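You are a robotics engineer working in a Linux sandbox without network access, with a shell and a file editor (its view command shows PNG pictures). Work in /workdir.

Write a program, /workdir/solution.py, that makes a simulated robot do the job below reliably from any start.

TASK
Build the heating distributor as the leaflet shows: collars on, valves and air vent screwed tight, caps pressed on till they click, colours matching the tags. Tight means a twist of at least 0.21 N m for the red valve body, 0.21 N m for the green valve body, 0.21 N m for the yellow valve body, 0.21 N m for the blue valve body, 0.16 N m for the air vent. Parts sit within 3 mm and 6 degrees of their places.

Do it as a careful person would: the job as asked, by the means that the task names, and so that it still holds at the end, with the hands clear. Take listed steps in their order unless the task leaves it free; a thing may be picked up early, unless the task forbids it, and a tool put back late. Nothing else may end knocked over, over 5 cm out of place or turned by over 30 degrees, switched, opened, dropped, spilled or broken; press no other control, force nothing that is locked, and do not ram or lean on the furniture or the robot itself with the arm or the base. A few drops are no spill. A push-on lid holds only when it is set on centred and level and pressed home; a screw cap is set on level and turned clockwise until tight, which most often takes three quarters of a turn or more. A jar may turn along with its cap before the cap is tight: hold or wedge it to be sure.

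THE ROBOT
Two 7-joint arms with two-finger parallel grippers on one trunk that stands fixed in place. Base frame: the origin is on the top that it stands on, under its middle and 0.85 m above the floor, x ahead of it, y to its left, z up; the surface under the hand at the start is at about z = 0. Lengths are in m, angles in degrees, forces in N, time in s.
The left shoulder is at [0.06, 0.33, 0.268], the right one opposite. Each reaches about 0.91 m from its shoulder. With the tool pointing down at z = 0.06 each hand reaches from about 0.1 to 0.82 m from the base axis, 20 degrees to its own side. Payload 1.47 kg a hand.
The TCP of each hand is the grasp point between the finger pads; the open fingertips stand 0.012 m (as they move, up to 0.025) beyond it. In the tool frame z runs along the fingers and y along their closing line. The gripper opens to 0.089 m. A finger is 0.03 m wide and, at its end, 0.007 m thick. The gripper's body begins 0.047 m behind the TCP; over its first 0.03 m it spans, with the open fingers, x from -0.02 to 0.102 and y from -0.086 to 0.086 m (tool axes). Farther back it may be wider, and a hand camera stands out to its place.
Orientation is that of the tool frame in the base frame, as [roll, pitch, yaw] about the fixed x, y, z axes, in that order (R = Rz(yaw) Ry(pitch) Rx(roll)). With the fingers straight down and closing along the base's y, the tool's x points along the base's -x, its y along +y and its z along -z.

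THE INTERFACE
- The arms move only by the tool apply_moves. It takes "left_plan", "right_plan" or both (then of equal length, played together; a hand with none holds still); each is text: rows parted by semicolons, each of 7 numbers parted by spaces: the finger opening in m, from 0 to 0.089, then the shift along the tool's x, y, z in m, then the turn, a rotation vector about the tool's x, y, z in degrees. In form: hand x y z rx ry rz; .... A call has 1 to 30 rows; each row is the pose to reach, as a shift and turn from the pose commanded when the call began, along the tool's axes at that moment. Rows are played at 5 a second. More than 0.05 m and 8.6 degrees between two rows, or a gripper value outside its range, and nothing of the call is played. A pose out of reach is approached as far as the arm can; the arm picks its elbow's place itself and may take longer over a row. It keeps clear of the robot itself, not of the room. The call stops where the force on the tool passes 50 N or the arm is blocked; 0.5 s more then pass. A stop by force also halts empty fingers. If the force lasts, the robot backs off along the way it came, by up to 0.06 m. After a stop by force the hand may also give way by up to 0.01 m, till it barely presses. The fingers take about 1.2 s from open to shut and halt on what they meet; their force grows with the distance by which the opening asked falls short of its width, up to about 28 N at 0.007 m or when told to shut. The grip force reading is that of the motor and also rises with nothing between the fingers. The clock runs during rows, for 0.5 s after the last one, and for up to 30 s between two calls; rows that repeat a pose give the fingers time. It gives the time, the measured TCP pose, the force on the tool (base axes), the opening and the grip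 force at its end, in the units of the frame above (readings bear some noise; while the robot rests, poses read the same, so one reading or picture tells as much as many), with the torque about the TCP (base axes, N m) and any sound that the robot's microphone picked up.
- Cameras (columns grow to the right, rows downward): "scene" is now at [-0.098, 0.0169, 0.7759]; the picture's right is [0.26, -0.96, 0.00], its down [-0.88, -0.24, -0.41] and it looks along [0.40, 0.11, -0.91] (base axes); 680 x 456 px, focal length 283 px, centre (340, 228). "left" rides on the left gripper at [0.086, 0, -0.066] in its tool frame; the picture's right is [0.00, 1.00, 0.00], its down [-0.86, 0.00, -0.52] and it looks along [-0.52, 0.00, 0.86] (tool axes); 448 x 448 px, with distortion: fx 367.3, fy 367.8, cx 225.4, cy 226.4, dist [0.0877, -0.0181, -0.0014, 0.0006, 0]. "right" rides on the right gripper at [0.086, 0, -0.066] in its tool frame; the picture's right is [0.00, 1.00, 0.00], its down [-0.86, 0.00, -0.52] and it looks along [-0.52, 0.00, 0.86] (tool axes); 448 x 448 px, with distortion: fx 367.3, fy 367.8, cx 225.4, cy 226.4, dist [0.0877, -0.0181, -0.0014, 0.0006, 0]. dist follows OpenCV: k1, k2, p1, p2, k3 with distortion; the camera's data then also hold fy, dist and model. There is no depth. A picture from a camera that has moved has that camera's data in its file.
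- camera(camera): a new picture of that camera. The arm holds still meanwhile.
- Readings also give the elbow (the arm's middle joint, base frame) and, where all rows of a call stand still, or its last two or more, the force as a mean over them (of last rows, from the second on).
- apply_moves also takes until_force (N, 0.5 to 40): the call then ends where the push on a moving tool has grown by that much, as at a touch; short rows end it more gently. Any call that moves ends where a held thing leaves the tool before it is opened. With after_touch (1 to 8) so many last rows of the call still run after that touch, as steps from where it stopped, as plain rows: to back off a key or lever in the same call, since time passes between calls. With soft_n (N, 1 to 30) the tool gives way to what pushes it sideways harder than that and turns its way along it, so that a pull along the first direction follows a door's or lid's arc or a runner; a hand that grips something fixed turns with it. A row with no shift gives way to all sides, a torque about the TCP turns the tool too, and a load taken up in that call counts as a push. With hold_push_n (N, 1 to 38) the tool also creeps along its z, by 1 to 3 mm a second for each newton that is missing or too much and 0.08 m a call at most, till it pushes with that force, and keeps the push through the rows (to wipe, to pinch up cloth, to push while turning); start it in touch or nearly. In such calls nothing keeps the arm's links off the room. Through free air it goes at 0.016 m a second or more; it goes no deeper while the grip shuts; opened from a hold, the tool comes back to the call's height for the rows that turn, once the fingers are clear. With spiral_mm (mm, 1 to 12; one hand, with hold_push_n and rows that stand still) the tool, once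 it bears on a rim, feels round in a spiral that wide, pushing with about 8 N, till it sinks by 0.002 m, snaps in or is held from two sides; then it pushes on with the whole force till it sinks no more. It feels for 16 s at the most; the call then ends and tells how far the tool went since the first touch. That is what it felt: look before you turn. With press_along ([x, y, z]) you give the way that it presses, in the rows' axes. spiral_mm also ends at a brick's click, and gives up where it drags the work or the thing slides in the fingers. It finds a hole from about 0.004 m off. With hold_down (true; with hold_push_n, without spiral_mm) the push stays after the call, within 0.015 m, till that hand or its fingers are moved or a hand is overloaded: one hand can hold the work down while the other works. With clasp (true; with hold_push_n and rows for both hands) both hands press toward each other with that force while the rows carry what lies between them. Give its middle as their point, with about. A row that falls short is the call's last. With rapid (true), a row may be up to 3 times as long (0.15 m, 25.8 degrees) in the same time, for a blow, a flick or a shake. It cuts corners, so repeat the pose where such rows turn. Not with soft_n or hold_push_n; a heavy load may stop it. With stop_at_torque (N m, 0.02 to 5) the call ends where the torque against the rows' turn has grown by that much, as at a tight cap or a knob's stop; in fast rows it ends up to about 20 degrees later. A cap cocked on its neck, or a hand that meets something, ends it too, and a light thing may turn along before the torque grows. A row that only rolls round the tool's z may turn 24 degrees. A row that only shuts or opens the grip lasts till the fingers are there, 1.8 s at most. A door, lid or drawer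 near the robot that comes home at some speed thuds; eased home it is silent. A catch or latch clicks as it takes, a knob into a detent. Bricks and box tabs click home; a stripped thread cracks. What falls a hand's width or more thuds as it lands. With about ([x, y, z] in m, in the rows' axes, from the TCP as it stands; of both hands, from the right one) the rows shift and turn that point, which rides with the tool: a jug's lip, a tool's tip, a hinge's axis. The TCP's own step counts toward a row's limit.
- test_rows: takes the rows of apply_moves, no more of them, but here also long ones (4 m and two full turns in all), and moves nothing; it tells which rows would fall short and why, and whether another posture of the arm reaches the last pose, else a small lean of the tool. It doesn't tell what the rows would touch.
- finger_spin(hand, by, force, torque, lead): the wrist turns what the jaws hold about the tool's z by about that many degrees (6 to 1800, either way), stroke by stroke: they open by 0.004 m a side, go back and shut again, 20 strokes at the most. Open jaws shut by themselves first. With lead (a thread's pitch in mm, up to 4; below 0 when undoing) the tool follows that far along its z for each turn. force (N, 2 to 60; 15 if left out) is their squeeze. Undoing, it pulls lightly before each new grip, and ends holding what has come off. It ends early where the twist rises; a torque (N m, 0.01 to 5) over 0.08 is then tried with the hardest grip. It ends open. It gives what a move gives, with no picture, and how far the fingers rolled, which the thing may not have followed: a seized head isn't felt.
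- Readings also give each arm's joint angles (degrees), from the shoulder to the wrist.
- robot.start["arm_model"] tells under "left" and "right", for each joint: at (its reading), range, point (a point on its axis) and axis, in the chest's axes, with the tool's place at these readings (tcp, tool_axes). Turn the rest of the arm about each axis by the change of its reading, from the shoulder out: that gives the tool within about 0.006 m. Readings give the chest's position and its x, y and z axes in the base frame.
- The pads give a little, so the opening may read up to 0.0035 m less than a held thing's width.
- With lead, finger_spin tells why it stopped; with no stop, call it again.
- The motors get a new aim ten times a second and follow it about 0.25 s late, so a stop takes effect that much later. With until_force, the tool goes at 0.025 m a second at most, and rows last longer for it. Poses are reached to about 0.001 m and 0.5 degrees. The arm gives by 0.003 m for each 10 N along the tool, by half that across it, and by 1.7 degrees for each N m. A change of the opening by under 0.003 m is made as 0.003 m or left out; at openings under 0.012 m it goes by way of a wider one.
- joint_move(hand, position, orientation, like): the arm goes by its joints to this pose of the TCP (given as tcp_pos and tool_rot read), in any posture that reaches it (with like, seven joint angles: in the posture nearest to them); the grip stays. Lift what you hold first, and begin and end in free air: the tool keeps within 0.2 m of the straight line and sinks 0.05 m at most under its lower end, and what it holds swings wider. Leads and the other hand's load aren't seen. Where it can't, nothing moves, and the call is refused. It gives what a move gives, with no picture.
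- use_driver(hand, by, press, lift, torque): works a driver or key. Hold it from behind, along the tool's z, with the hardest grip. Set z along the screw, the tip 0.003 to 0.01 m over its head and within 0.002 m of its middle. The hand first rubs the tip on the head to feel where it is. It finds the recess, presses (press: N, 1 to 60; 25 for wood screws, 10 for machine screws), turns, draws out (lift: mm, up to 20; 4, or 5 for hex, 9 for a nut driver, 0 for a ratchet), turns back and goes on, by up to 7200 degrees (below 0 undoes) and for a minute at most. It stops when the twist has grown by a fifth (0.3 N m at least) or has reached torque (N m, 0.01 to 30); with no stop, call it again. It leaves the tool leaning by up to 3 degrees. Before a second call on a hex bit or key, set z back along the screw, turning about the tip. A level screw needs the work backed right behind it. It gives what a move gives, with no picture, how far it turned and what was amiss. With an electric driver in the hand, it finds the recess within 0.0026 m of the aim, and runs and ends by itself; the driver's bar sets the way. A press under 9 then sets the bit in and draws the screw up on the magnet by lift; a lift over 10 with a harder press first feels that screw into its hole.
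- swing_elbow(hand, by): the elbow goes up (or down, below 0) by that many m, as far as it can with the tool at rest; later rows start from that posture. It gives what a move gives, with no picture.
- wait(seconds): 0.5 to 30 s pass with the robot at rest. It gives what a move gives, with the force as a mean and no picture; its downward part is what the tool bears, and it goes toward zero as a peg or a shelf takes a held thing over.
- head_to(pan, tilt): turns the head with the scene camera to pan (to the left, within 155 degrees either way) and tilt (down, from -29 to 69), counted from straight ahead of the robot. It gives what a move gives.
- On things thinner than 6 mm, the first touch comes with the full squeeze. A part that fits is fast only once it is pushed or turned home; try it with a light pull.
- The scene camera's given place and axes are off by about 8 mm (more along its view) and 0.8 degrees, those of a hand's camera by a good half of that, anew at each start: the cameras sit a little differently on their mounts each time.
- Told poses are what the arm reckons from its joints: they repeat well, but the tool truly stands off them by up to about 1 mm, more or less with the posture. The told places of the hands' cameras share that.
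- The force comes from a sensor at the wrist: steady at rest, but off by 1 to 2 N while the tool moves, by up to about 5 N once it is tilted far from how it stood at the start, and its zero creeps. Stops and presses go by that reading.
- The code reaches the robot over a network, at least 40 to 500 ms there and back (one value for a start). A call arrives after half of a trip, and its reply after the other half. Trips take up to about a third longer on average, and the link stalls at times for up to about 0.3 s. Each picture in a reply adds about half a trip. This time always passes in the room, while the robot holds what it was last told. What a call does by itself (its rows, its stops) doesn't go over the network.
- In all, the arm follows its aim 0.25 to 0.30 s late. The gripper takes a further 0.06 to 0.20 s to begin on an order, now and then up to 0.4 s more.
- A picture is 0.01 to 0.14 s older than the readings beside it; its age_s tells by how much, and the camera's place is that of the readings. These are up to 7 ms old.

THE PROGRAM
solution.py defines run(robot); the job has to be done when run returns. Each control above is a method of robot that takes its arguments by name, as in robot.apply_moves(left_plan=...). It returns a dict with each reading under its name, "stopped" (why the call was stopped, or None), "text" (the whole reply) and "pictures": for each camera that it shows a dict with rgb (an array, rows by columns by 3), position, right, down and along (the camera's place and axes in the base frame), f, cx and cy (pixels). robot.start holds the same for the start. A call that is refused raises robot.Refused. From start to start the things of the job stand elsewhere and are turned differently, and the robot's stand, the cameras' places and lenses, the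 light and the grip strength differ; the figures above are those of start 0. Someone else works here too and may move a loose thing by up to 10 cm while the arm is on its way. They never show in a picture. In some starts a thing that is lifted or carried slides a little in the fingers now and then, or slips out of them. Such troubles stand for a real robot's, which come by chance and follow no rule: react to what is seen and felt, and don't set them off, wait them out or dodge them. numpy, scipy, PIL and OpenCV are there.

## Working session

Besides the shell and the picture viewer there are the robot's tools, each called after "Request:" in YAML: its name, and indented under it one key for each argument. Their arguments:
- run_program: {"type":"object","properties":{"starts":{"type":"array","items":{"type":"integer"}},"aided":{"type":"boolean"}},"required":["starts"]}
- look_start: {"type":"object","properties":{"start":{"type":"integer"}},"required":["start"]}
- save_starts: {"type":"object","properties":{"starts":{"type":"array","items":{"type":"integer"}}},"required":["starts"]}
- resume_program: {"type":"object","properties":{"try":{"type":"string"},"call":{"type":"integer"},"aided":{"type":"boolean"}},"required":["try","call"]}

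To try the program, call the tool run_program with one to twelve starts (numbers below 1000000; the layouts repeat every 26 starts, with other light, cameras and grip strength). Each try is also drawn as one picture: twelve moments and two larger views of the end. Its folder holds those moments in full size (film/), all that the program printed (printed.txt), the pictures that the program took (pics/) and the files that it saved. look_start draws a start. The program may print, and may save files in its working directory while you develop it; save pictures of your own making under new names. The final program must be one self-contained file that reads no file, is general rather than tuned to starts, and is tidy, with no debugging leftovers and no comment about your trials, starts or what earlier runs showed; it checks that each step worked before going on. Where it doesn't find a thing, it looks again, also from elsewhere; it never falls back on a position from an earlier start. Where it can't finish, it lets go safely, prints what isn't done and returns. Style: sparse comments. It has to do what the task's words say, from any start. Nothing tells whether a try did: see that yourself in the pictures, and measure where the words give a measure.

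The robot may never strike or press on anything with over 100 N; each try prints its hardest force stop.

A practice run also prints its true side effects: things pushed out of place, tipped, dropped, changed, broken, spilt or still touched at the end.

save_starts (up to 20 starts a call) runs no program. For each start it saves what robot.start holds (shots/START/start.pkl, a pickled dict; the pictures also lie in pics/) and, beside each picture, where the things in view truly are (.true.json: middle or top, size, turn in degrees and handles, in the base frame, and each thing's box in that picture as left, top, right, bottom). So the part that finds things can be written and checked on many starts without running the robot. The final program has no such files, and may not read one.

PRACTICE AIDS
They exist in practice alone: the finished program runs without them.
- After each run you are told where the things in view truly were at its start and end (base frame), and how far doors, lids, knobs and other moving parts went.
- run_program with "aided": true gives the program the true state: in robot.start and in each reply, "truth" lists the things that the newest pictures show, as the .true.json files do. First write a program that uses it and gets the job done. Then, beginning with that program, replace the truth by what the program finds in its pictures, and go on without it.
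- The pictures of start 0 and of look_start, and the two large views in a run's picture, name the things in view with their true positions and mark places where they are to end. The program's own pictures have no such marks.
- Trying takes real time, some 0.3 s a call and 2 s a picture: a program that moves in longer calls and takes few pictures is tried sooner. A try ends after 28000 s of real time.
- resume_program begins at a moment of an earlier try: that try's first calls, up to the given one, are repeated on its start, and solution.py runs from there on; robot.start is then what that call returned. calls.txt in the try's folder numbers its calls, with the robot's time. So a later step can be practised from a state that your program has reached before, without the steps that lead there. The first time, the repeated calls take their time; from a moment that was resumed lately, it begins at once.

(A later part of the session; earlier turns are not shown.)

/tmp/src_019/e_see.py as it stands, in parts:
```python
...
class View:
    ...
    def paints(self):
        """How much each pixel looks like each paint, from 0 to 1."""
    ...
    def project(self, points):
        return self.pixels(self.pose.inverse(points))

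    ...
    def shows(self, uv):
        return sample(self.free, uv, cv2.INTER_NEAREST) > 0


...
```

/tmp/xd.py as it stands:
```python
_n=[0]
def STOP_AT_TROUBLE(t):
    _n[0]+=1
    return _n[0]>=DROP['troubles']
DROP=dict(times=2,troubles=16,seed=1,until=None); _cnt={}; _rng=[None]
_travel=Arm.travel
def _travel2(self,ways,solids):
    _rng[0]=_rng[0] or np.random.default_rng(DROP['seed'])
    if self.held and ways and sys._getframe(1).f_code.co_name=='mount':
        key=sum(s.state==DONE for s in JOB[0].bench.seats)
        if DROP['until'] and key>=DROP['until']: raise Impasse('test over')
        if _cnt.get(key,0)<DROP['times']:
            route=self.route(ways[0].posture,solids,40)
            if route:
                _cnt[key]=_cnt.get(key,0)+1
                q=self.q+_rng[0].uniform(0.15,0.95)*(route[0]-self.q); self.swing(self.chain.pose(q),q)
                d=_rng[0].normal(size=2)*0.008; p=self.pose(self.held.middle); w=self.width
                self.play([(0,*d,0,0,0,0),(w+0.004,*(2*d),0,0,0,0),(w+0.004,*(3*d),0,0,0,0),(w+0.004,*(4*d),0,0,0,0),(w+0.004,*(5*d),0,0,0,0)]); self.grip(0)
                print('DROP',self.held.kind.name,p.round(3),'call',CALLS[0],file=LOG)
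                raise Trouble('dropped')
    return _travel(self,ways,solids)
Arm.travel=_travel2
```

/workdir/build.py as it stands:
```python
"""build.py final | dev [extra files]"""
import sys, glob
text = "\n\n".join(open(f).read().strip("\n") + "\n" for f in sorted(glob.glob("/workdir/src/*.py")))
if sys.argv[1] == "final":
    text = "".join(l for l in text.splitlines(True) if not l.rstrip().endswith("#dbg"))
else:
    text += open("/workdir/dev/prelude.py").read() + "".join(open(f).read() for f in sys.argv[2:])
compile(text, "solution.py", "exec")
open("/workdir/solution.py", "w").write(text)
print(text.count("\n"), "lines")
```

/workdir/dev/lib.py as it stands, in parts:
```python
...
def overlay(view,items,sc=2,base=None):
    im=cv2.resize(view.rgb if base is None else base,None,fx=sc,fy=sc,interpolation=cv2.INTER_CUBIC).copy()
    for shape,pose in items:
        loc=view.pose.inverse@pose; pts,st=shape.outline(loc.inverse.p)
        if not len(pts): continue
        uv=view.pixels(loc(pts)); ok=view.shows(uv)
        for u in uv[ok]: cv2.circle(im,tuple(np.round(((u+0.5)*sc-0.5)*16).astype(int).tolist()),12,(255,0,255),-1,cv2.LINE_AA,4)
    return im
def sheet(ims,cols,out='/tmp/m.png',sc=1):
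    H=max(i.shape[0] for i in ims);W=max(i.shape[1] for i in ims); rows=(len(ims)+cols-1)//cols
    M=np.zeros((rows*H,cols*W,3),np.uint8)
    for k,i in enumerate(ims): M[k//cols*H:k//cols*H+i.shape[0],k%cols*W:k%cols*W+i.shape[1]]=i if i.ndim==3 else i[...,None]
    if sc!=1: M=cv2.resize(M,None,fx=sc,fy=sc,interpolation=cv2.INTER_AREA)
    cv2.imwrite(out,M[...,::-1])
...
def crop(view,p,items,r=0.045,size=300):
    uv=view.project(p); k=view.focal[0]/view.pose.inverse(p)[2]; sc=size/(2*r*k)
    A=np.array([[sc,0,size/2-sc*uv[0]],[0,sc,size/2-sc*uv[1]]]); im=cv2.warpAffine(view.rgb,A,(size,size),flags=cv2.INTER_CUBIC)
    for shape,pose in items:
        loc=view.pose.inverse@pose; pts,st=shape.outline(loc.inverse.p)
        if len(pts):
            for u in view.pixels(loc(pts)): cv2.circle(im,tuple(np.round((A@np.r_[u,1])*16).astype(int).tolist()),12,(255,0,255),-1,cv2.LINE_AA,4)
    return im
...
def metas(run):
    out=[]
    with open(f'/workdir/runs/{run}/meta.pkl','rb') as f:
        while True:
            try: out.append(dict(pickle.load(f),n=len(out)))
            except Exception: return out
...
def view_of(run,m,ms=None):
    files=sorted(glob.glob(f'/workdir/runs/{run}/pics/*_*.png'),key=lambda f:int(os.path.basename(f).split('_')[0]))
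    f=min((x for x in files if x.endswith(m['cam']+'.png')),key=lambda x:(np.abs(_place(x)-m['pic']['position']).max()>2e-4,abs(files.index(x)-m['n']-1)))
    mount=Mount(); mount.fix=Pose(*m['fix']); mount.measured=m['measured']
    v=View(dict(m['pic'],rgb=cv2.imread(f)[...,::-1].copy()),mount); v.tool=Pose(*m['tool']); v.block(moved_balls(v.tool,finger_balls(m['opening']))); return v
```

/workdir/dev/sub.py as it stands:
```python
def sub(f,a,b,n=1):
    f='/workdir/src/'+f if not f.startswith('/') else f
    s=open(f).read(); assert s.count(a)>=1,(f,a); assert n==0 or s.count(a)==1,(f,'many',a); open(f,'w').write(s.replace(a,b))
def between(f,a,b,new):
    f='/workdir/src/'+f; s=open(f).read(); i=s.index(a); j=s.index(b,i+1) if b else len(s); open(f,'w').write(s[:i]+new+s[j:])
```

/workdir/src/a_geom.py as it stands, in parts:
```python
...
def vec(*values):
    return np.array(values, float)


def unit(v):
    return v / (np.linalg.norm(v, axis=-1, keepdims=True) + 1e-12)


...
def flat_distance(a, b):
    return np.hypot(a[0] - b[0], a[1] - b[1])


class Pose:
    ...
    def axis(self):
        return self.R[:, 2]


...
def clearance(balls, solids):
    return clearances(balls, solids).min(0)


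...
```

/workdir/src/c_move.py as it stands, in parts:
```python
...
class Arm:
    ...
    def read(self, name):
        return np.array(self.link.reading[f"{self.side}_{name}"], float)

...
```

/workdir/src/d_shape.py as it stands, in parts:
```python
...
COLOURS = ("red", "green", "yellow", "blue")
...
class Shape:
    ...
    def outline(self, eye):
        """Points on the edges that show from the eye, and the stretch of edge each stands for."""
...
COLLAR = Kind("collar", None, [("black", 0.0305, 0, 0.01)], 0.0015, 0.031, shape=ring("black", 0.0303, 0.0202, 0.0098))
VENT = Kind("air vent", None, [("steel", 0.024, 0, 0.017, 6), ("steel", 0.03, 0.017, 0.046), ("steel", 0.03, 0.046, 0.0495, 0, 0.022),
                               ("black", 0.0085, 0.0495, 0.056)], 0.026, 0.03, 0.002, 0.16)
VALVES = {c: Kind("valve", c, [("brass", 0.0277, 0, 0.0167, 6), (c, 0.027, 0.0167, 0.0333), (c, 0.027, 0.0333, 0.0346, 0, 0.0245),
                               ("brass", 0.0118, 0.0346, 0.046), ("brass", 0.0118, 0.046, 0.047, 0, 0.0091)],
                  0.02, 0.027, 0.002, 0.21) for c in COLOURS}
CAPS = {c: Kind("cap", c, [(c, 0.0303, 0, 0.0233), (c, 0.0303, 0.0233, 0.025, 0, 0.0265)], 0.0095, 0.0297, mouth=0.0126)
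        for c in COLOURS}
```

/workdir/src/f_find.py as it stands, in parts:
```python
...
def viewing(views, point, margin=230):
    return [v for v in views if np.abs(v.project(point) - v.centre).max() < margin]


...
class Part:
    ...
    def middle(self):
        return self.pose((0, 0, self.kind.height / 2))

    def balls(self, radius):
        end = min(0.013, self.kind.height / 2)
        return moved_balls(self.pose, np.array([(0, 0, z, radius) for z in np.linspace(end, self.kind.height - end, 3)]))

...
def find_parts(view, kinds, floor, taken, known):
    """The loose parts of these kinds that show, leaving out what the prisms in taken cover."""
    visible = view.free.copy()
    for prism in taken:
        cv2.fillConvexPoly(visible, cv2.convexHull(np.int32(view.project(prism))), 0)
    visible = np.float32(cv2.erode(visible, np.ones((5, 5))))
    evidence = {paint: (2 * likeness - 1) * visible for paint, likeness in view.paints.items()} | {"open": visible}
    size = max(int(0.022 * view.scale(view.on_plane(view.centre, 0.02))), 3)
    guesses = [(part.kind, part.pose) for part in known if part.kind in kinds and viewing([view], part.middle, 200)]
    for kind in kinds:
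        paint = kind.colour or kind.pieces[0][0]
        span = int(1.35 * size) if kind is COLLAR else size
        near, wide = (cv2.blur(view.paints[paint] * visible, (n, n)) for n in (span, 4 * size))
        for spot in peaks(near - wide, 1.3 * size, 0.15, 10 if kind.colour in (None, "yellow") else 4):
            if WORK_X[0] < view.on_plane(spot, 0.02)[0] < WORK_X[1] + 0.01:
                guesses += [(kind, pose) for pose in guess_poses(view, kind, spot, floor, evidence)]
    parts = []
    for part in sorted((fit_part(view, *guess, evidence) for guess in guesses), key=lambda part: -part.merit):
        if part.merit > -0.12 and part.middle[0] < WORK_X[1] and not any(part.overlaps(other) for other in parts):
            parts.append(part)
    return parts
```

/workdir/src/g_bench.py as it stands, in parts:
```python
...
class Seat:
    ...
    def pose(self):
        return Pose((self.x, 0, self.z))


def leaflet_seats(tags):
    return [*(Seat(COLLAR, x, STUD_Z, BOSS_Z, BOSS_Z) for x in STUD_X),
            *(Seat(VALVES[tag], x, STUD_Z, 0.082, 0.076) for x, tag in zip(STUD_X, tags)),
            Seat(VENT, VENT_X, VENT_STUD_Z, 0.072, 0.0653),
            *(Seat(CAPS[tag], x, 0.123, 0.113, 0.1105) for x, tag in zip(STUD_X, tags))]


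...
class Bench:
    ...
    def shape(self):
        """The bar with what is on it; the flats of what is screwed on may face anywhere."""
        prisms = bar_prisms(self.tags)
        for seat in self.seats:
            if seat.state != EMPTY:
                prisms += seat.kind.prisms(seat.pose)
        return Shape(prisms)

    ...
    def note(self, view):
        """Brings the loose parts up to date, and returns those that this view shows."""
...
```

```bash
cd /workdir && tail -22 dev/lib.py; cat > /tmp/t12.py <<'E'
exec(open('/workdir/dev/lib.py').read())
run=sys.argv[1]; calls=list(map(int,sys.argv[2:])); ims=[]
for m in metas(run):
    if m['call'] in calls:
        v=view_of(run,m); b=Bench(); b.bar=Pose(*m['bar']); b.trays=[Pose(*t) for t in m['trays']]; b.seats=leaflet_seats(COLOURS)
        for s,(n,x,z,st) in zip(b.seats,m['seats']): s.z,s.state=z,st
        K={k.name:k for k in (COLLAR,VENT,*VALVES.values(),*CAPS.values())}; b.parts=[Part(K[n],Pose(*p),me) for n,p,me in m['parts']]
        known=list(b.parts); F=b.note(v)
        print(m['call'],[(f.kind.name,f.middle.round(3).tolist(),f.pose.axis.round(1).tolist(),round(f.merit,2)) for f in F],'known',[(f.kind.name,f.middle.round(3).tolist(),round(f.merit,2)) for f in known if f.kind.sort!='cap'])
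        ims.append(overlay(v,[(f.kind.shape,f.pose) for f in F],1))
sheet(ims,3)
E
python3 /tmp/t12.py 028_start27 383 385 387 402 410 412
```

```text
    A=np.array([[sc,0,size/2-sc*uv[0]],[0,sc,size/2-sc*uv[1]]]); im=cv2.warpAffine(view.rgb,A,(size,size),flags=cv2.INTER_CUBIC)
    for shape,pose in items:
        loc=view.pose.inverse@pose; pts,st=shape.outline(loc.inverse.p)
        if len(pts):
            for u in view.pixels(loc(pts)): cv2.circle(im,tuple(np.round((A@np.r_[u,1])*16).astype(int).tolist()),12,(255,0,255),-1,cv2.LINE_AA,4)
    return im
LOG=open('/dev/null','w'); CALLS=[0]
KINDS=[COLLAR,VENT,*VALVES.values(),*CAPS.values()]; K={k.name:k for k in KINDS}
def metas(run):
    out=[]
    with open(f'/workdir/runs/{run}/meta.pkl','rb') as f:
        while True:
            try: out.append(dict(pickle.load(f),n=len(out)))
            except Exception: return out
import functools,json
@functools.cache
def _place(f): return np.array(json.load(open(f[:-4]+'.json'))['position'])
def view_of(run,m,ms=None):
    files=sorted(glob.glob(f'/workdir/runs/{run}/pics/*_*.png'),key=lambda f:int(os.path.basename(f).split('_')[0]))
    f=min((x for x in files if x.endswith(m['cam']+'.png')),key=lambda x:(np.abs(_place(x)-m['pic']['position']).max()>2e-4,abs(files.index(x)-m['n']-1)))
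    mount=Mount(); mount.fix=Pose(*m['fix']); mount.measured=m['measured']
    v=View(dict(m['pic'],rgb=cv2.imread(f)[...,::-1].copy()),mount); v.tool=Pose(*m['tool']); v.block(moved_balls(v.tool,finger_balls(m['opening']))); return v
383 [('blue cap', [0.289, -0.38, 0.017], [0.0, 0.0, 1.0], np.float64(0.39)), ('green cap', [0.336, -0.334, 0.016], [0.0, 0.0, 1.0], np.float64(0.4)), ('yellow cap', [0.286, -0.186, 0.016], [0.0, 0.0, 1.0], np.float64(0.41))] known [('air vent', [0.32, -0.092, 0.015], 0.0)]
385 [('air vent', [0.323, -0.093, 0.015], [0.1, 1.0, -0.0], np.float64(0.5)), ('green cap', [0.337, -0.334, 0.017], [0.0, 0.0, 1.0], np.float64(0.39)), ('red cap', [0.222, -0.263, 0.016], [0.0, 0.0, 1.0], np.float64(0.35)), ('yellow cap', [0.286, -0.186, 0.016], [0.0, 0.0, 1.0], np.float64(0.33))] known [('air vent', [0.32, -0.092, 0.015], 0.0)]
387 [('blue cap', [0.288, -0.38, 0.017], [0.0, 0.0, 1.0], np.float64(0.39)), ('yellow cap', [0.286, -0.186, 0.016], [0.0, 0.0, 1.0], np.float64(0.42)), ('air vent', [0.322, -0.092, 0.015], [0.1, 1.0, -0.0], np.float64(0.31))] known [('air vent', [0.323, -0.093, 0.015], np.float64(0.5))]
402 [('air vent', [0.318, -0.091, 0.028], [0.0, 0.0, 1.0], np.float64(0.61)), ('green cap', [0.337, -0.335, 0.017], [0.0, 0.0, 1.0], np.float64(0.38)), ('yellow cap', [0.286, -0.187, 0.016], [0.0, 0.0, 1.0], np.float64(0.39))] known [('air vent', [0.32, -0.092, 0.028], 0.3)]
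410 [('blue cap', [0.289, -0.38, 0.016], [0.0, 0.0, 1.0], np.float64(0.41)), ('yellow cap', [0.286, -0.186, 0.016], [0.0, 0.0, 1.0], np.float64(0.39)), ('air vent', [0.274, -0.064, 0.015], [1.0, -0.2, -0.0], np.float64(0.21))] known [('air vent', [0.318, -0.091, 0.028], np.float64(0.31))]
412 [('air vent', [0.273, -0.067, 0.015], [1.0, -0.2, 0.0], np.float64(0.59)), ('yellow cap', [0.286, -0.186, 0.016], [0.0, 0.0, 1.0], np.float64(0.38))] known [('air vent', [0.318, -0.091, 0.028], np.float64(0.01)), ('air vent', [0.274, -0.064, 0.015], np.float64(0.21))]
```

View /tmp/m.png

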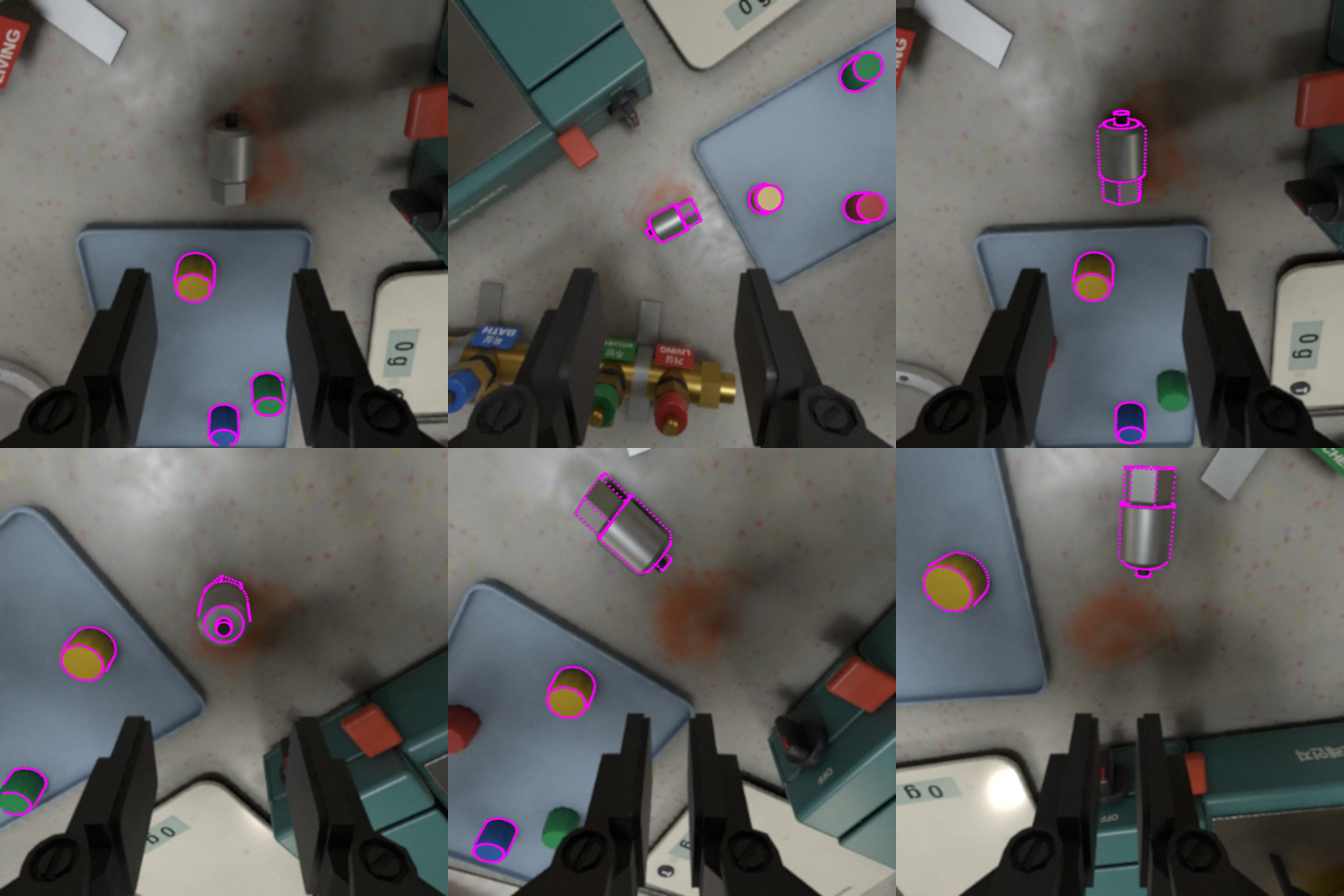

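```bash
cd /workdir && cat > /tmp/t13.py <<'E'
exec(open('/workdir/dev/lib.py').read())
run=sys.argv[1]; calls=list(map(int,sys.argv[2:])); ims=[]
fp=fit_part
def fit_part(view,kind,guess,ev):
    p=fp(view,kind,guess,ev)
    if kind is VENT:
        print('   ',Part(kind,guess).middle.round(3),guess.axis.round(2),'->',p.middle.round(3),p.pose.axis.round(2),round(p.merit,2)); ims.append(crop(view,p.middle,[(kind.shape,p.pose)],size=200))
    return p
for m in metas(run):
    if m['call'] in calls:
        v=view_of(run,m); b=Bench(); b.bar=Pose(*m['bar']); b.trays=[Pose(*t) for t in m['trays']]; b.seats=leaflet_seats(COLOURS)
        for s,(n,x,z,st) in zip(b.seats,m['seats']): s.z,s.state=z,st
        b.parts=[Part(K[n],Pose(*p),me) for n,p,me in m['parts']]
        F=b.note(v); ims.append(cv2.resize(np.uint8(255*v.paints['steel']),(200,200)))
sheet(ims[:16]+ims[-1:],6)
E
python3 /tmp/t13.py 028_start27 383 | head -30
```

```text
    [ 0.32  -0.092  0.015] [ 0.1   0.99 -0.  ] -> [ 0.319 -0.093  0.015] [-0.  1. -0.] -0.17
    [ 0.373 -0.061  0.028] [0. 0. 1.] -> [ 0.373 -0.061  0.028] [0. 0. 1.] -0.97
    [ 0.374 -0.066  0.015] [0. 1. 0.] -> [ 0.372 -0.066  0.015] [0.08 1.   0.  ] -1.0
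    [ 0.374 -0.066  0.015] [-0. -1. -0.] -> [ 0.374 -0.066  0.015] [-0.01 -1.   -0.  ] -1.01
    [ 0.374 -0.072  0.015] [-0. -1.  0.] -> [ 0.374 -0.074  0.015] [-0.03 -1.    0.  ] -0.99
    [ 0.321 -0.082  0.028] [0. 0. 1.] -> [ 0.32  -0.087  0.028] [0. 0. 1.] -0.72
    [ 0.321 -0.09   0.015] [0. 1. 0.] -> [ 0.319 -0.092  0.015] [-0.  1.  0.] -0.17
    [ 0.321 -0.09   0.015] [-0. -1. -0.] -> [ 0.318 -0.089  0.015] [ 0.08 -1.   -0.  ] -0.76
    [ 0.32  -0.088  0.015] [ 0.26 -0.97  0.  ] -> [ 0.319 -0.088  0.015] [ 0.07 -1.    0.  ] -0.76
    [ 0.373 -0.06   0.028] [0. 0. 1.] -> [ 0.373 -0.061  0.028] [0. 0. 1.] -0.97
    [ 0.374 -0.065  0.015] [0. 1. 0.] -> [ 0.372 -0.065  0.015] [0.07 1.   0.  ] -0.99
    [ 0.374 -0.065  0.015] [-0. -1. -0.] -> [ 0.373 -0.065  0.015] [ 0.06 -1.   -0.  ] -0.94
    [ 0.388 -0.069  0.015] [-1.  0.  0.] -> [ 0.389 -0.069  0.015] [-1.  -0.1  0. ] -0.8
    [ 0.321 -0.082  0.028] [0. 0. 1.] -> [ 0.322 -0.078  0.028] [0. 0. 1.] -0.73
    [ 0.32  -0.084  0.015] [0. 1. 0.] -> [ 0.318 -0.084  0.015] [-0.08  1.    0.  ] -0.55
    [ 0.32  -0.084  0.015] [-0. -1. -0.] -> [ 0.319 -0.081  0.015] [-0.14 -0.99 -0.  ] -0.57
    [ 0.32  -0.084  0.015] [ 0.26 -0.97  0.  ] -> [ 0.32  -0.084  0.015] [ 0.27 -0.96  0.  ] -0.84
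    [ 0.434 -0.096  0.028] [0. 0. 1.] -> [ 0.432 -0.097  0.028] [0. 0. 1.] -0.63
    [ 0.425 -0.057  0.015] [-0.71 -0.71  0.  ] -> [ 0.426 -0.056  0.015] [-0.59 -0.8   0.  ] -0.83
    [ 0.425 -0.057  0.015] [ 0.71  0.71 -0.  ] -> [ 0.425 -0.059  0.015] [ 0.67  0.74 -0.  ] -0.37
    [ 0.427 -0.058  0.015] [0.5  0.87 0.  ] -> [ 0.428 -0.061  0.015] [0.56 0.83 0.  ] -0.47
    [ 0.094 -0.282  0.028] [0. 0. 1.] -> [ 0.094 -0.283  0.028] [0. 0. 1.] -1
    [ 0.095 -0.279  0.015] [-0.97  0.26  0.  ] -> [ 0.094 -0.279  0.015] [-0.96  0.27  0.  ] -1
    [ 0.095 -0.279  0.015] [ 0.97 -0.26 -0.  ] -> [ 0.094 -0.279  0.015] [ 0.97 -0.25 -0.  ] -1
    [ 0.093 -0.283  0.015] [0.97 0.26 0.  ] -> [ 0.092 -0.284  0.015] [0.98 0.2  0.  ] -1
    [ 0.213 -0.016  0.028] [0. 0. 1.] -> [ 0.209 -0.018  0.028] [0. 0. 1.] -1
    [ 0.218 -0.008  0.015] [-0.71 -0.71  0.  ] -> [ 0.213 -0.011  0.015] [-0.67 -0.74  0.  ] -1
    [ 0.218 -0.008  0.015] [ 0.71  0.71 -0.  ] -> [ 0.217 -0.008  0.015] [ 0.65  0.76 -0.  ] -1
    [ 0.213 -0.013  0.015] [0.71 0.71 0.  ] -> [ 0.21  -0.011  0.015] [0.63 0.78 0.  ] -1
```

View /tmp/m.png

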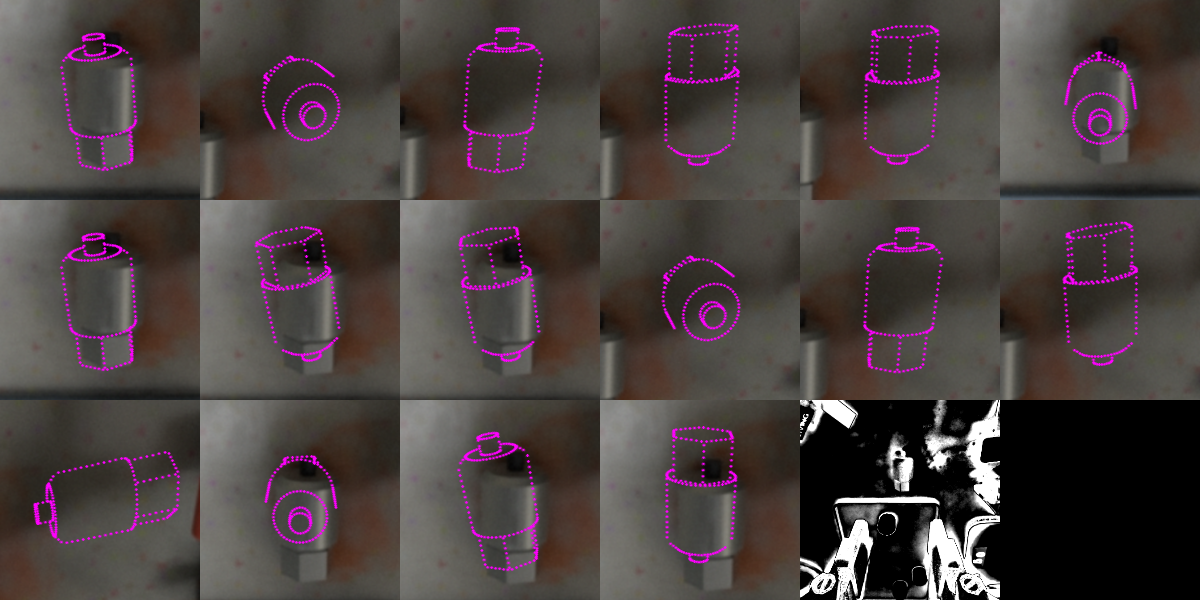

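```bash
cd /workdir && export OMP_NUM_THREADS=1 OPENBLAS_NUM_THREADS=1; cat dev/t_find5.py | head -30; cat > /tmp/e.py <<'E'
exec(open('/workdir/dev/sub.py').read())
sub('f_find.py','''    parts = []
    for part in sorted((fit_part(view, *guess, evidence) for guess in guesses), key=lambda part: -part.merit):
''','''    fits, parts = [fit_part(view, *guess, evidence) for guess in guesses], []
    # The gleam along the air vent can pass for its outline.
    for part, shift in product([part for part in fits if part.kind is VENT and part.merit > -0.35], (-0.0035, 0.0035)):
        aside = unit(np.cross(part.pose.axis, view.pose.p - part.middle) * vec(1, 1, 0))
        fits.append(fit_part(view, VENT, part.pose + shift * aside, evidence))
    for part in sorted(fits, key=lambda part: -part.merit):
''')
E
cat > /tmp/t14.py <<'E'
exec(open('/workdir/dev/lib.py').read())
import re
for run in sys.argv[1:]:
    out=[]
    for m in metas(run):
        if m['held'] or m['bar'] is None or not m['trays'] or (m['seats'] and m['seats'][8][3]): continue
        if m['seats'] and m['call']%3 and not any(s[3]==2 for s in m['seats'][7:8]): continue
        v=view_of(run,m); b=Bench(); b.bar=Pose(*m['bar']); b.trays=[Pose(*t) for t in m['trays']]; b.seats=leaflet_seats(COLOURS)
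        for s,(n,x,z,st) in zip(b.seats,m['seats']): s.z,s.state=z,st
        F=find_parts(v,[VENT],b.floor,[b.bar(p.corners) for p in b.shape.solid],[]); F=[f for f in F if clearance(f.balls(0)[None],[b.leaflet])[0]>0]
        out+=[f"{m['call']}:{f.middle[0]:.3f},{f.middle[1]:.3f},{'up' if f.pose.axis[2]>.5 else 'ly'} {f.merit:.2f}" for f in F]
    print(run,' | '.join(out))
E
(python3 /tmp/t14.py 028_start27 028_start31 028_start33 > /tmp/o1 & python3 /tmp/t14.py 028_start40 028_start42 028_start51 > /tmp/o2; wait); cat /tmp/o1 /tmp/o2; python3 /tmp/e.py; (python3 /tmp/t14.py 028_start27 028_start31 028_start33 > /tmp/o1 & python3 /tmp/t14.py 028_start40 028_start42 028_start51 > /tmp/o2; wait); echo; cat /tmp/o1 /tmp/o2
```

```text
exec(open('/workdir/dev/lib.py').read())
GT=pickle.load(open('/workdir/dev/gt.pkl','rb')); S=Shape(bar_prisms(COLOURS)); KINDS=[COLLAR,VENT,*VALVES.values(),*CAPS.values()]; K={k.name:k for k in KINDS}
rows=[]; ims=[]
for r in RUNS[int(sys.argv[1])::2]:
    V,M=load(r,True); sw=[v for v in V if v.tag=='sweep']; b=true_bar(V); trays=[p for q,p in find_trays(sw)[:2]]
    floor=lambda p: TRAY_FLOOR if any((np.abs(t.inverse(p)[:2])<TRAY_HALF).all() for t in trays) else 0
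    G=[Part(K[n],Pose(p,R)) for n,p,R,s in GT[r]['parts']]; t0=time.time()
    ymin=min(t.p[1] for t in trays)-0.155
    for v in V:
        if v.cam=='scene' or not v.mount.measured: continue
        F=find_parts(v,KINDS,floor,[b(p.corners) for p in S.solid],[]); F=[f for f in F if f.middle[1]>ymin]
        same=lambda f,g:g.kind is f.kind and np.linalg.norm(g.middle-f.middle)<0.006 and angle_between(g.pose.axis,f.pose.axis)<15
        for f in F:
            if r=='011_start11' and f.kind.name=='yellow valve': continue
            ok=any(same(f,g) for g in G); rows.append((f.kind.sort,ok,f.merit))
            if not ok: print('FALSE',r,V.index(v),f.kind.name,f.middle.round(3),round(f.merit,2)); ims.append(crop(v,f.middle,[(f.kind.shape,f.pose)],size=200))
        for g in G:
            c,m=stencil(g.kind.shape.solid,g.pose,v.project) if np.abs(v.project(g.middle)-224).max()<230 else (None,None)
            if m is None or v.pose.inverse(g.middle)[2]>0.52 or (r=='011_start11' and g.kind.name=='yellow valve'): continue
            if share(np.float32(v.free),c,sum(m.values()))>0.97 and not any(same(f,g) for f in F):
                print('MISS',r,V.index(v),g.kind.name); ims.append(crop(v,g.middle,[],size=200))
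for s in ('collar','valve','cap','air vent'):
    m=np.array([x[2] for x in rows if x[0]==s and x[1]]); print(s,len(m),np.percentile(m,(0,10,50,100)).round(2))
if ims: sheet(ims,6,f'/tmp/m{sys.argv[1]}.png')
028_start27 33:0.339,-0.142,ly 0.02 | 57:0.238,0.263,ly 0.02 | 93:0.235,0.540,up -0.10 | 368:0.230,-0.175,ly 0.29 | 385:0.323,-0.092,ly 0.46 | 402:0.318,-0.091,up 0.53 | 410:0.274,-0.064,ly 0.13 | 412:0.273,-0.067,ly 0.51 | 414:0.274,-0.062,ly 0.12 | 430:0.319,-0.091,ly 0.12 | 445:0.318,-0.091,up 0.45
028_start31 81:0.245,0.443,ly 0.03 | 362:0.359,-0.335,ly 0.24 | 379:0.317,0.164,ly 0.50 | 393:0.270,0.492,up 0.57
028_start33 75:0.251,0.443,ly -0.08 | 348:0.254,0.546,ly -0.05 | 430:0.218,-0.081,ly 0.24 | 461:0.321,0.444,up 0.54 | 461:0.329,0.465,up -0.09
028_start40 206:0.294,-0.393,ly 0.29 | 394:0.296,-0.392,ly 0.47 | 411:0.320,-0.162,up 0.47
028_start42 33:0.256,-0.145,ly 0.22 | 375:0.251,-0.133,ly 0.05 | 389:0.244,-0.158,ly 0.47 | 404:0.193,-0.033,up 0.51
028_start51 27:0.388,0.046,up -0.08 | 444:0.298,-0.260,ly -0.11 | 479:0.171,-0.053,up 0.34

028_start27 33:0.340,-0.143,ly 0.02 | 57:0.238,0.263,ly 0.02 | 93:0.236,0.540,up -0.09 | 368:0.230,-0.175,ly 0.29 | 385:0.323,-0.092,ly 0.50 | 402:0.318,-0.091,up 0.53 | 410:0.273,-0.066,ly 0.49 | 412:0.273,-0.067,ly 0.51 | 414:0.273,-0.066,ly 0.30 | 430:0.319,-0.091,ly 0.14 | 445:0.318,-0.091,up 0.45
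028_start31 81:0.245,0.443,ly 0.03 | 362:0.359,-0.335,ly 0.25 | 379:0.316,0.164,ly 0.51 | 379:0.354,0.248,ly -0.10 | 393:0.270,0.492,up 0.58
028_start33 75:0.251,0.452,ly -0.07 | 348:0.254,0.546,ly -0.04 | 416:0.293,-0.343,ly 0.36 | 430:0.218,-0.081,ly 0.25 | 461:0.321,0.444,up 0.54 | 461:0.329,0.464,up -0.09
028_start40 206:0.294,-0.393,ly 0.29 | 394:0.296,-0.392,ly 0.47 | 411:0.321,-0.162,up 0.48
028_start42 33:0.256,-0.145,ly 0.22 | 375:0.249,-0.135,ly 0.37 | 389:0.244,-0.158,ly 0.47 | 404:0.193,-0.034,up 0.52
028_start51 27:0.388,0.046,up -0.08 | 444:0.298,-0.258,ly 0.23 | 479:0.171,-0.053,up 0.34
```

```bash
cd /workdir && sed -i "s/^DROP=dict(.*); _cnt/DROP=dict(times=2,troubles=24,seed=3,until=None); _cnt/" /tmp/xd.py && python3 dev/mkresume.py 022_start26 518 /tmp/xd.py
```

```text
2025 lines
```

Request:
resume_program:
  try: "022_start26"
  call: 518
  aided: true

```text
start 26: the program ran to its end; ended at 1965 s after 470 calls; force stops 0; side effects: none; picture: runs/029_start26/film.png
truly, at the start (base frame, m): distributor bar middle [0.233, 0.108, 0.044], turned -160.0 degrees; seal collar middle [0.289, 0.531, 0.009], turned -1.0 degrees; seal collar middle [0.202, 0.518, 0.009], turned -36.0 degrees; seal collar middle [0.257, 0.365, 0.009], turned 5.0 degrees; red valve body middle [0.28, 0.473, 0.018], turned -5.0 degrees; red valve cap middle [0.34, -0.233, 0.017], turned 133.0 degrees; green valve body middle [0.292, 0.592, 0.018], turned 85.0 degrees; green valve cap middle [0.243, -0.149, 0.017], turned -142.0 degrees; yellow valve body middle [0.311, 0.389, 0.028], turned -91.0 degrees; yellow valve cap middle [0.351, -0.113, 0.017], turned 166.0 degrees; blue valve cap middle [0.343, -0.331, 0.017], turned 173.0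 degrees; air vent middle [0.305, -0.175, 0.019], turned 176.0 degrees; canister lever middle [0.429, 0.037, 0.062], turned to 0.0 degrees (shut 0.0, open 45.0); camping stove knob middle [0.435, -0.02, 0.05], turned to 0.0 degrees (shut 0.0, open 150.0); canister cover middle [0.598, -0.02, 0.083], turned to -0.0 degrees (shut 0.0, open 88.0); noodle pot middle [0.58, 0.165, 0.151], turned -90.0 degrees
truly, at the end (base frame, m): distributor bar middle [0.233, 0.108, 0.044], turned -160.0 degrees; red valve body middle [0.323, 0.14, 0.099], turned 105.0 degrees; red valve cap middle [0.323, 0.14, 0.123], turned 153.0 degrees; green valve body middle [0.268, 0.12, 0.099], turned -147.0 degrees; green valve cap middle [0.172, 0.033, 0.015], turned -70.0 degrees; yellow valve body middle [0.213, 0.1, 0.099], turned -131.0 degrees; yellow valve cap middle [0.426, 0.004, 0.015], turned -175.0 degrees; blue valve body middle [0.159, 0.081, 0.099], turned 76.0 degrees; blue valve cap middle [0.159, 0.081, 0.123], turned 91.0 degrees; air vent middle [0.11, 0.063, 0.094], turned -163.0 degrees; leaflet middle [0.281, -0.586, 0.133], turned -93.0 degrees; rice cooker cancel button middle [0.49, 0.551, 0.075], slid to -0.0 (shut 0.0, open 0.003); rice cooker cook button middle [0.49, 0.479, 0.075], slid to -0.0 (shut 0.0, open 0.003); lid lock handle middle [0.647, 0.515, 0.248], turned to 0.0 degrees (shut 0.0, open 90.0); small grey tray middle [0.273, 0.491, 0.006], turned -91.0 degrees; rice paddle middle [0.435, 0.537, 0.005], turned -86.0 degrees
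truly, parts that move: canister lever turns from 0 (shut) to 45 (open) degrees: 0 at the start, 0 to 0 on the way, 0 at the end; camping stove knob turns from 0 (shut) to 150 (open) degrees: 0 at the start, 0 to 0 on the way, 0 at the end; canister cover turns from 0 (shut) to 88 (open) degrees: -0 at the start, -0 to -0 on the way, -0 at the end; rice cooker cancel button slides from 0 (shut) to 3 (open) mm: -0 at the start, -0 to -0 on the way, -0 at the end; lid lock handle turns from 0 (shut) to 90 (open) degrees: 0 at the start, 0 to 0 on the way, 0 at the end; rice cooker lid turns from 0 (shut) to 92 (open) degrees: -0 at the start, -0 to -0 on the way, -0 at the end; kitchen scale tare button slides from 0 (shut) to 2 (open) mm: -0 at the start, -0 to -0 on the way, -0 at the end; rice cooker cook button slides from 0 (shut) to 3 (open) mm: -0 at the start, -0 to -0 on the way, -0 at the end
dropped; trying again
dropped; trying again
the fingers did not get round the yellow cap; trying again
dropped; trying again
dropped; trying again
a green cap can't be found
Not done: green cap, yellow cap
```

```bash
cd /workdir && grep -v '^   bar' runs/029_start26/log.txt | cut -c1-190 | awk '/search/{n++; if(n>14 && n%12) next} {print}' | head -120
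```

```text
t 1083.0 call 0 [2, 2, 2, 2, 2, 2, 2, 2, 2, 0, 0, 0, 0]
   hover green cap [(0.46, [-0.4, -0.3, 0.0])]
   grasp l l green cap [ 0.2435 -0.1494  0.0165] [0. 0. 1.] toll 0 room 7.0 open 0.0437 tilt 0 False
   lift 0.1
   HEARD ['heard: thud'] call 15
DROP green cap [ 0.269 -0.086  0.184] call 16
TROUBLE dropped call 16
t 1113.5 call 16 [2, 2, 2, 2, 2, 2, 2, 2, 2, 0, 0, 0, 0]
   search [ 0.21 -0.17  0.  ] [('yellow cap', [0.354, -0.111, 0.017], [0.0, 0.0, 1.0], 0.29), ('red cap', [0.343, -0.232, 0.017], [0.0, 0.0, 1.0], 0.26)] call 22
   search [ 0.27 -0.24  0.  ] [('blue cap', [0.347, -0.331, 0.017], [0.0, 0.0, 1.0], 0.33), ('yellow cap', [0.354, -0.111, 0.017], [0.0, 0.0, 1.0], 0.22), ('red cap', [0.343, -0.232, 0.017],
   search [ 0.27 -0.06  0.  ] [('yellow cap', [0.355, -0.111, 0.017], [0.0, 0.0, 1.0], 0.24)] call 26
   search [0.27 0.12 0.  ] [('yellow cap', [0.351, -0.112, 0.017], [0.0, 0.0, 1.0], 0.34)] call 29
   search [0.27 0.3  0.  ] [] call 31
   search [0.27 0.48 0.  ] [] call 33
   search [0.27 0.66 0.  ] [] call 35
   search [0.27 0.84 0.  ] [] call 37
t 1145.8 call 37 [2, 2, 2, 2, 2, 2, 2, 2, 2, 0, 0, 0, 0]
   hover yellow cap [(0.37, [0.7, -0.9, 0.0])]
   grasp l l yellow cap [ 0.3517 -0.1127  0.0165] [0. 0. 1.] toll 1 room 6.7 open 0.0437 tilt 0 False
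   lift 0.6
   HEARD ['heard: thud'] call 55
DROP yellow cap [0.264 0.029 0.181] call 56
TROUBLE dropped call 56
t 1184.6 call 56 [2, 2, 2, 2, 2, 2, 2, 2, 2, 0, 0, 0, 0]
   search [0.28 0.01 0.  ] [('yellow cap', [0.218, 0.026, 0.013], [0.0, 0.0, 1.0], 0.5), ('red cap', [0.34, -0.232, 0.017], [0.0, 0.0, 1.0], 0.3)] call 58
t 1186.9 call 58 [2, 2, 2, 2, 2, 2, 2, 2, 2, 0, 0, 0, 0]
   search [0.28 0.01 0.  ] [] call 60
   search [ 0.27 -0.06  0.  ] [('yellow cap', [0.219, 0.024, 0.013], [0.0, 0.0, 1.0], 0.29), ('red cap', [0.344, -0.236, 0.017], [0.0, 0.0, 1.0], 0.24)] call 63
   search [0.27 0.12 0.  ] [('yellow cap', [0.218, 0.025, 0.013], [0.0, 0.0, 1.0], 0.35)] call 66
   search [ 0.27 -0.24  0.  ] [('blue cap', [0.347, -0.333, 0.017], [0.0, 0.0, 1.0], 0.17), ('red cap', [0.343, -0.235, 0.017], [0.0, 0.0, 1.0], 0.16)] call 70
   search [0.27 0.3  0.  ] [] call 74
t 1223.7 call 80 [2, 2, 2, 2, 2, 2, 2, 2, 2, 0, 0, 0, 0]
   hover red cap [(0.4, [-2.2, 1.8, 0.0])]
   grasp l l red cap [ 0.341  -0.2331  0.0165] [0. 0. 1.] toll 0 room 7.0 open 0.0437 tilt 0 False
   lift 0.6
   held red cap [(0.86, [0.9, -0.5, 0.3, 0.3, 0.0]), (0.86, [0.4, -0.5, 0.8, 0.9, 0.0])] 
   set_on red cap x -0.095 aim [0. 0.] at [  0.1  -1.  121.2] touched True stud [0.3228 0.1401 0.    ]
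   set_on red cap x -0.095 aim [0.  0.4] at [  0.4  -0.1 111. ] touched True stud [0.3228 0.1401 0.    ]
   HEARD ['heard: snap'] call 105
   press 'heard: snap' tips 0.1348 F [-0.4  0.3  1.6]
   inspect red cap edge 0.68 paint 0.0 dz 0.6
t 1279.2 call 107 [2, 2, 2, 2, 2, 2, 2, 2, 2, 2, 0, 0, 0]
   hover yellow cap [(0.31, [-0.1, 1.0, 0.0])]
   grasp l l yellow cap [0.2178 0.0262 0.0125] [0. 0. 1.] toll 20 room 4.6 open 0.0397 tilt 0 False
TROUBLE the fingers did not get round the yellow cap call 112
t 1299.1 call 114 [2, 2, 2, 2, 2, 2, 2, 2, 2, 2, 0, 0, 0]
   hover yellow cap [(0.32, [0.3, 0.2, -0.0])]
   grasp l l yellow cap [0.2181 0.0263 0.0125] [0. 0. 1.] toll 22 room 6.5 open 0.0437 tilt 0 False
   lift 0.3
   HEARD ['heard: thud'] call 124
DROP yellow cap [0.218 0.067 0.169] call 125
TROUBLE dropped call 125
t 1322.7 call 125 [2, 2, 2, 2, 2, 2, 2, 2, 2, 2, 0, 0, 0]
   search [0.27 0.66 0.  ] [] call 145
t 1362.8 call 147 [2, 2, 2, 2, 2, 2, 2, 2, 2, 2, 0, 0, 0]
   hover blue cap [(0.49, [-0.2, -1.0, 0.0])]
   grasp l l blue cap [ 0.3445 -0.3324  0.0165] [0. 0. 1.] toll 55 room 3.1 open 0.0367 tilt 24 False
   lift 0.3
   HEARD ['heard: thud'] call 166
DROP blue cap [ 0.31  -0.221  0.189] call 167
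TROUBLE dropped call 167
t 1403.2 call 167 [2, 2, 2, 2, 2, 2, 2, 2, 2, 2, 0, 0, 0]
t 1417.7 call 174 [2, 2, 2, 2, 2, 2, 2, 2, 2, 2, 0, 0, 0]
t 1446.4 call 191 [2, 2, 2, 2, 2, 2, 2, 2, 2, 2, 0, 0, 0]
   hover blue cap [(0.54, [0.2, -0.5, 0.0])]
   grasp l l blue cap [ 0.2354 -0.0342  0.0151] [1.   0.06 0.  ] toll 248 room 1.6 open 0.029 tilt 0 False
   lift -0.1
   put 0 left at [ 0.27  -0.126  0.019] tool z [ 0.01 -0.   -1.  ] cost 10
      down 0.1
t 1486.5 call 206 [2, 2, 2, 2, 2, 2, 2, 2, 2, 2, 0, 0, 0]
   hover blue cap [(0.5, [0.9, -0.2, -0.1])]
   grasp l l blue cap [ 0.2706 -0.1267  0.0192] [0.45 0.9  0.  ] toll 0 room 7.0 open 0.0437 tilt 35 True
   lift 0.0
   put 90 left at [ 0.345 -0.001  0.012] tool z [ 0.37  0.73 -0.57] cost 34
      down 4.2
t 1526.0 call 221 [2, 2, 2, 2, 2, 2, 2, 2, 2, 2, 0, 0, 0]
   hover blue cap [(0.33, [-0.1, -0.5, -4.1])]
   grasp l l blue cap [ 0.345  -0.002   0.0125] [0. 0. 1.] toll 0 room 7.0 open 0.0437 tilt 0 False
   lift -0.1
   held blue cap [(0.86, [0.5, 0.5, 0.3, 0.2, 0.0]), (0.87, [-0.1, 0.4, 1.1, 0.7, 0.0])] 
   set_on blue cap x 0.079 aim [0. 0.] at [ -0.2  -0.6 111. ] touched True stud [0.1596 0.081  0.    ]
   HEARD ['heard: snap'] call 241
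   press 'heard: snap' tips 0.1346 F [0.1 0.3 0.7]
   inspect blue cap edge 0.64 paint 0.0 dz 0.1
t 1563.1 call 243 [2, 2, 2, 2, 2, 2, 2, 2, 2, 2, 0, 0, 2]
   search [ 0.3  -0.06  0.  ] [] call 250
t 1619.4 call 276 [2, 2, 2, 2, 2, 2, 2, 2, 2, 2, 0, 0, 2]
   search [0.14 0.08 0.  ] [] call 292
t 1688.4 call 313 [2, 2, 2, 2, 2, 2, 2, 2, 2, 2, 0, 0, 2]
   search [0.25 0.37 0.  ] [] call 335
t 1743.3 call 344 [2, 2, 2, 2, 2, 2, 2, 2, 2, 2, 0, 0, 2]
t 1785.5 call 366 [2, 2, 2, 2, 2, 2, 2, 2, 2, 2, 0, 0, 2]
   search [ 0.35 -0.    0.  ] [] call 370
t 1841.4 call 400 [2, 2, 2, 2, 2, 2, 2, 2, 2, 2, 0, 0, 2]
   search [ 0.14 -0.06  0.  ] [] call 409
t 1901.2 call 433 [2, 2, 2, 2, 2, 2, 2, 2, 2, 2, 0, 0, 2]
   search [ 0.25 -0.28  0.  ] [] call 451
t 1958.6 call 467 [2, 2, 2, 2, 2, 2, 2, 2, 2, 2, 0, 0, 2]
```

View /workdir/runs/029_start26/film.png

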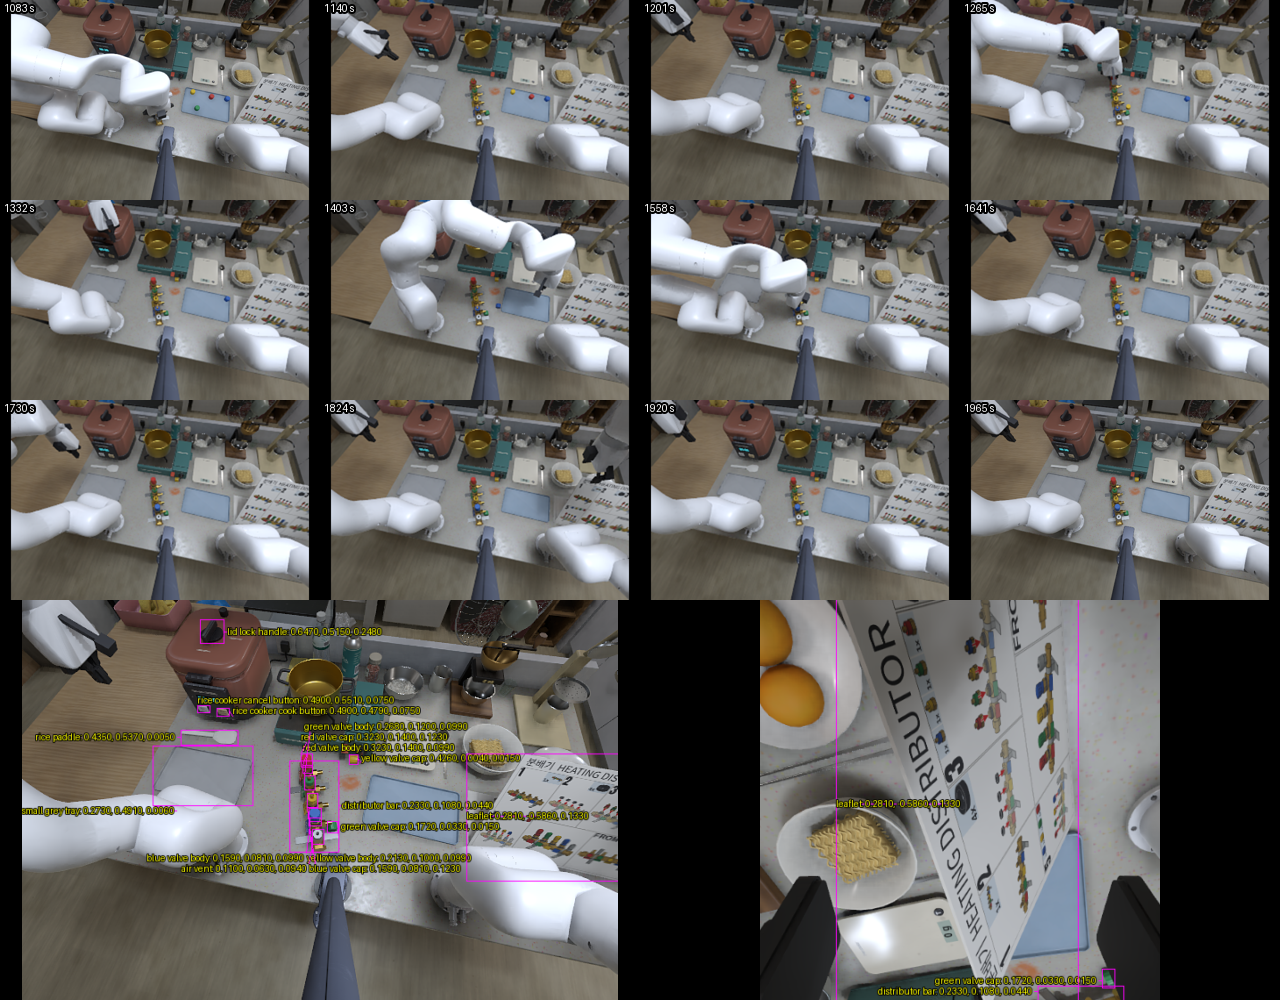

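```bash
cd /workdir && cat > /tmp/t15.py <<'E'
exec(open('/workdir/dev/lib.py').read())
run,name=sys.argv[1:3]; ims=[]; seen=set()
for m in metas(run):
    T=[t for t in m['truth'] or [] if name in t['name'] and t['centre'][2]<0.04]
    key=tuple(np.round(m['pic']['position'],2))
    if not T or key in seen or m['held'] or m['call']<int(sys.argv[3]): continue
    seen.add(key); v=view_of(run,m); c=vec(*T[0]['centre'])
    if not viewing([v],c,200) or not v.shows(v.project(c[None]))[0]: continue
    b=Bench(); b.bar=Pose(*m['bar']); b.trays=[Pose(*t) for t in m['trays']]; b.seats=leaflet_seats(COLOURS)
    for s,(n,x,z,st) in zip(b.seats,m['seats']): s.z,s.state=z,st
    F=[f for f in b.note(v) if flat_distance(f.middle,c)<0.02]
    print(m['call'],c,T[0].get('tilt'),[(f.kind.name,f.pose.axis.round(1).tolist(),(1e3*(f.middle-c)).round().tolist(),round(float(f.merit),2)) for f in F])
    ims.append(crop(v,c,[(f.kind.shape,f.pose) for f in F],size=200))
    if len(ims)>=18: break
sheet(ims,6)
E
python3 /tmp/t15.py 029_start26 'green valve cap' 17
```

```text
22 [0.175 0.027 0.015] 90 []
26 [0.175 0.027 0.015] 90 []
29 [0.175 0.027 0.015] 90 []
58 [0.175 0.027 0.015] 90 []
63 [0.175 0.027 0.015] 90 []
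66 [0.175 0.027 0.015] 90 []
109 [0.175 0.028 0.015] 90 []
116 [0.174 0.028 0.015] 90 []
127 [0.172 0.033 0.015] 90 []
129 [0.172 0.033 0.015] 90 []
133 [0.172 0.033 0.015] 90 []
183 [0.172 0.033 0.015] 90 []
194 [0.172 0.033 0.015] 90 []
243 [0.172 0.033 0.015] 90 []
248 [0.172 0.033 0.015] 90 []
250 [0.172 0.033 0.015] 90 []
285 [0.172 0.033 0.015] 90 []
317 [0.172 0.033 0.015] 90 []
```

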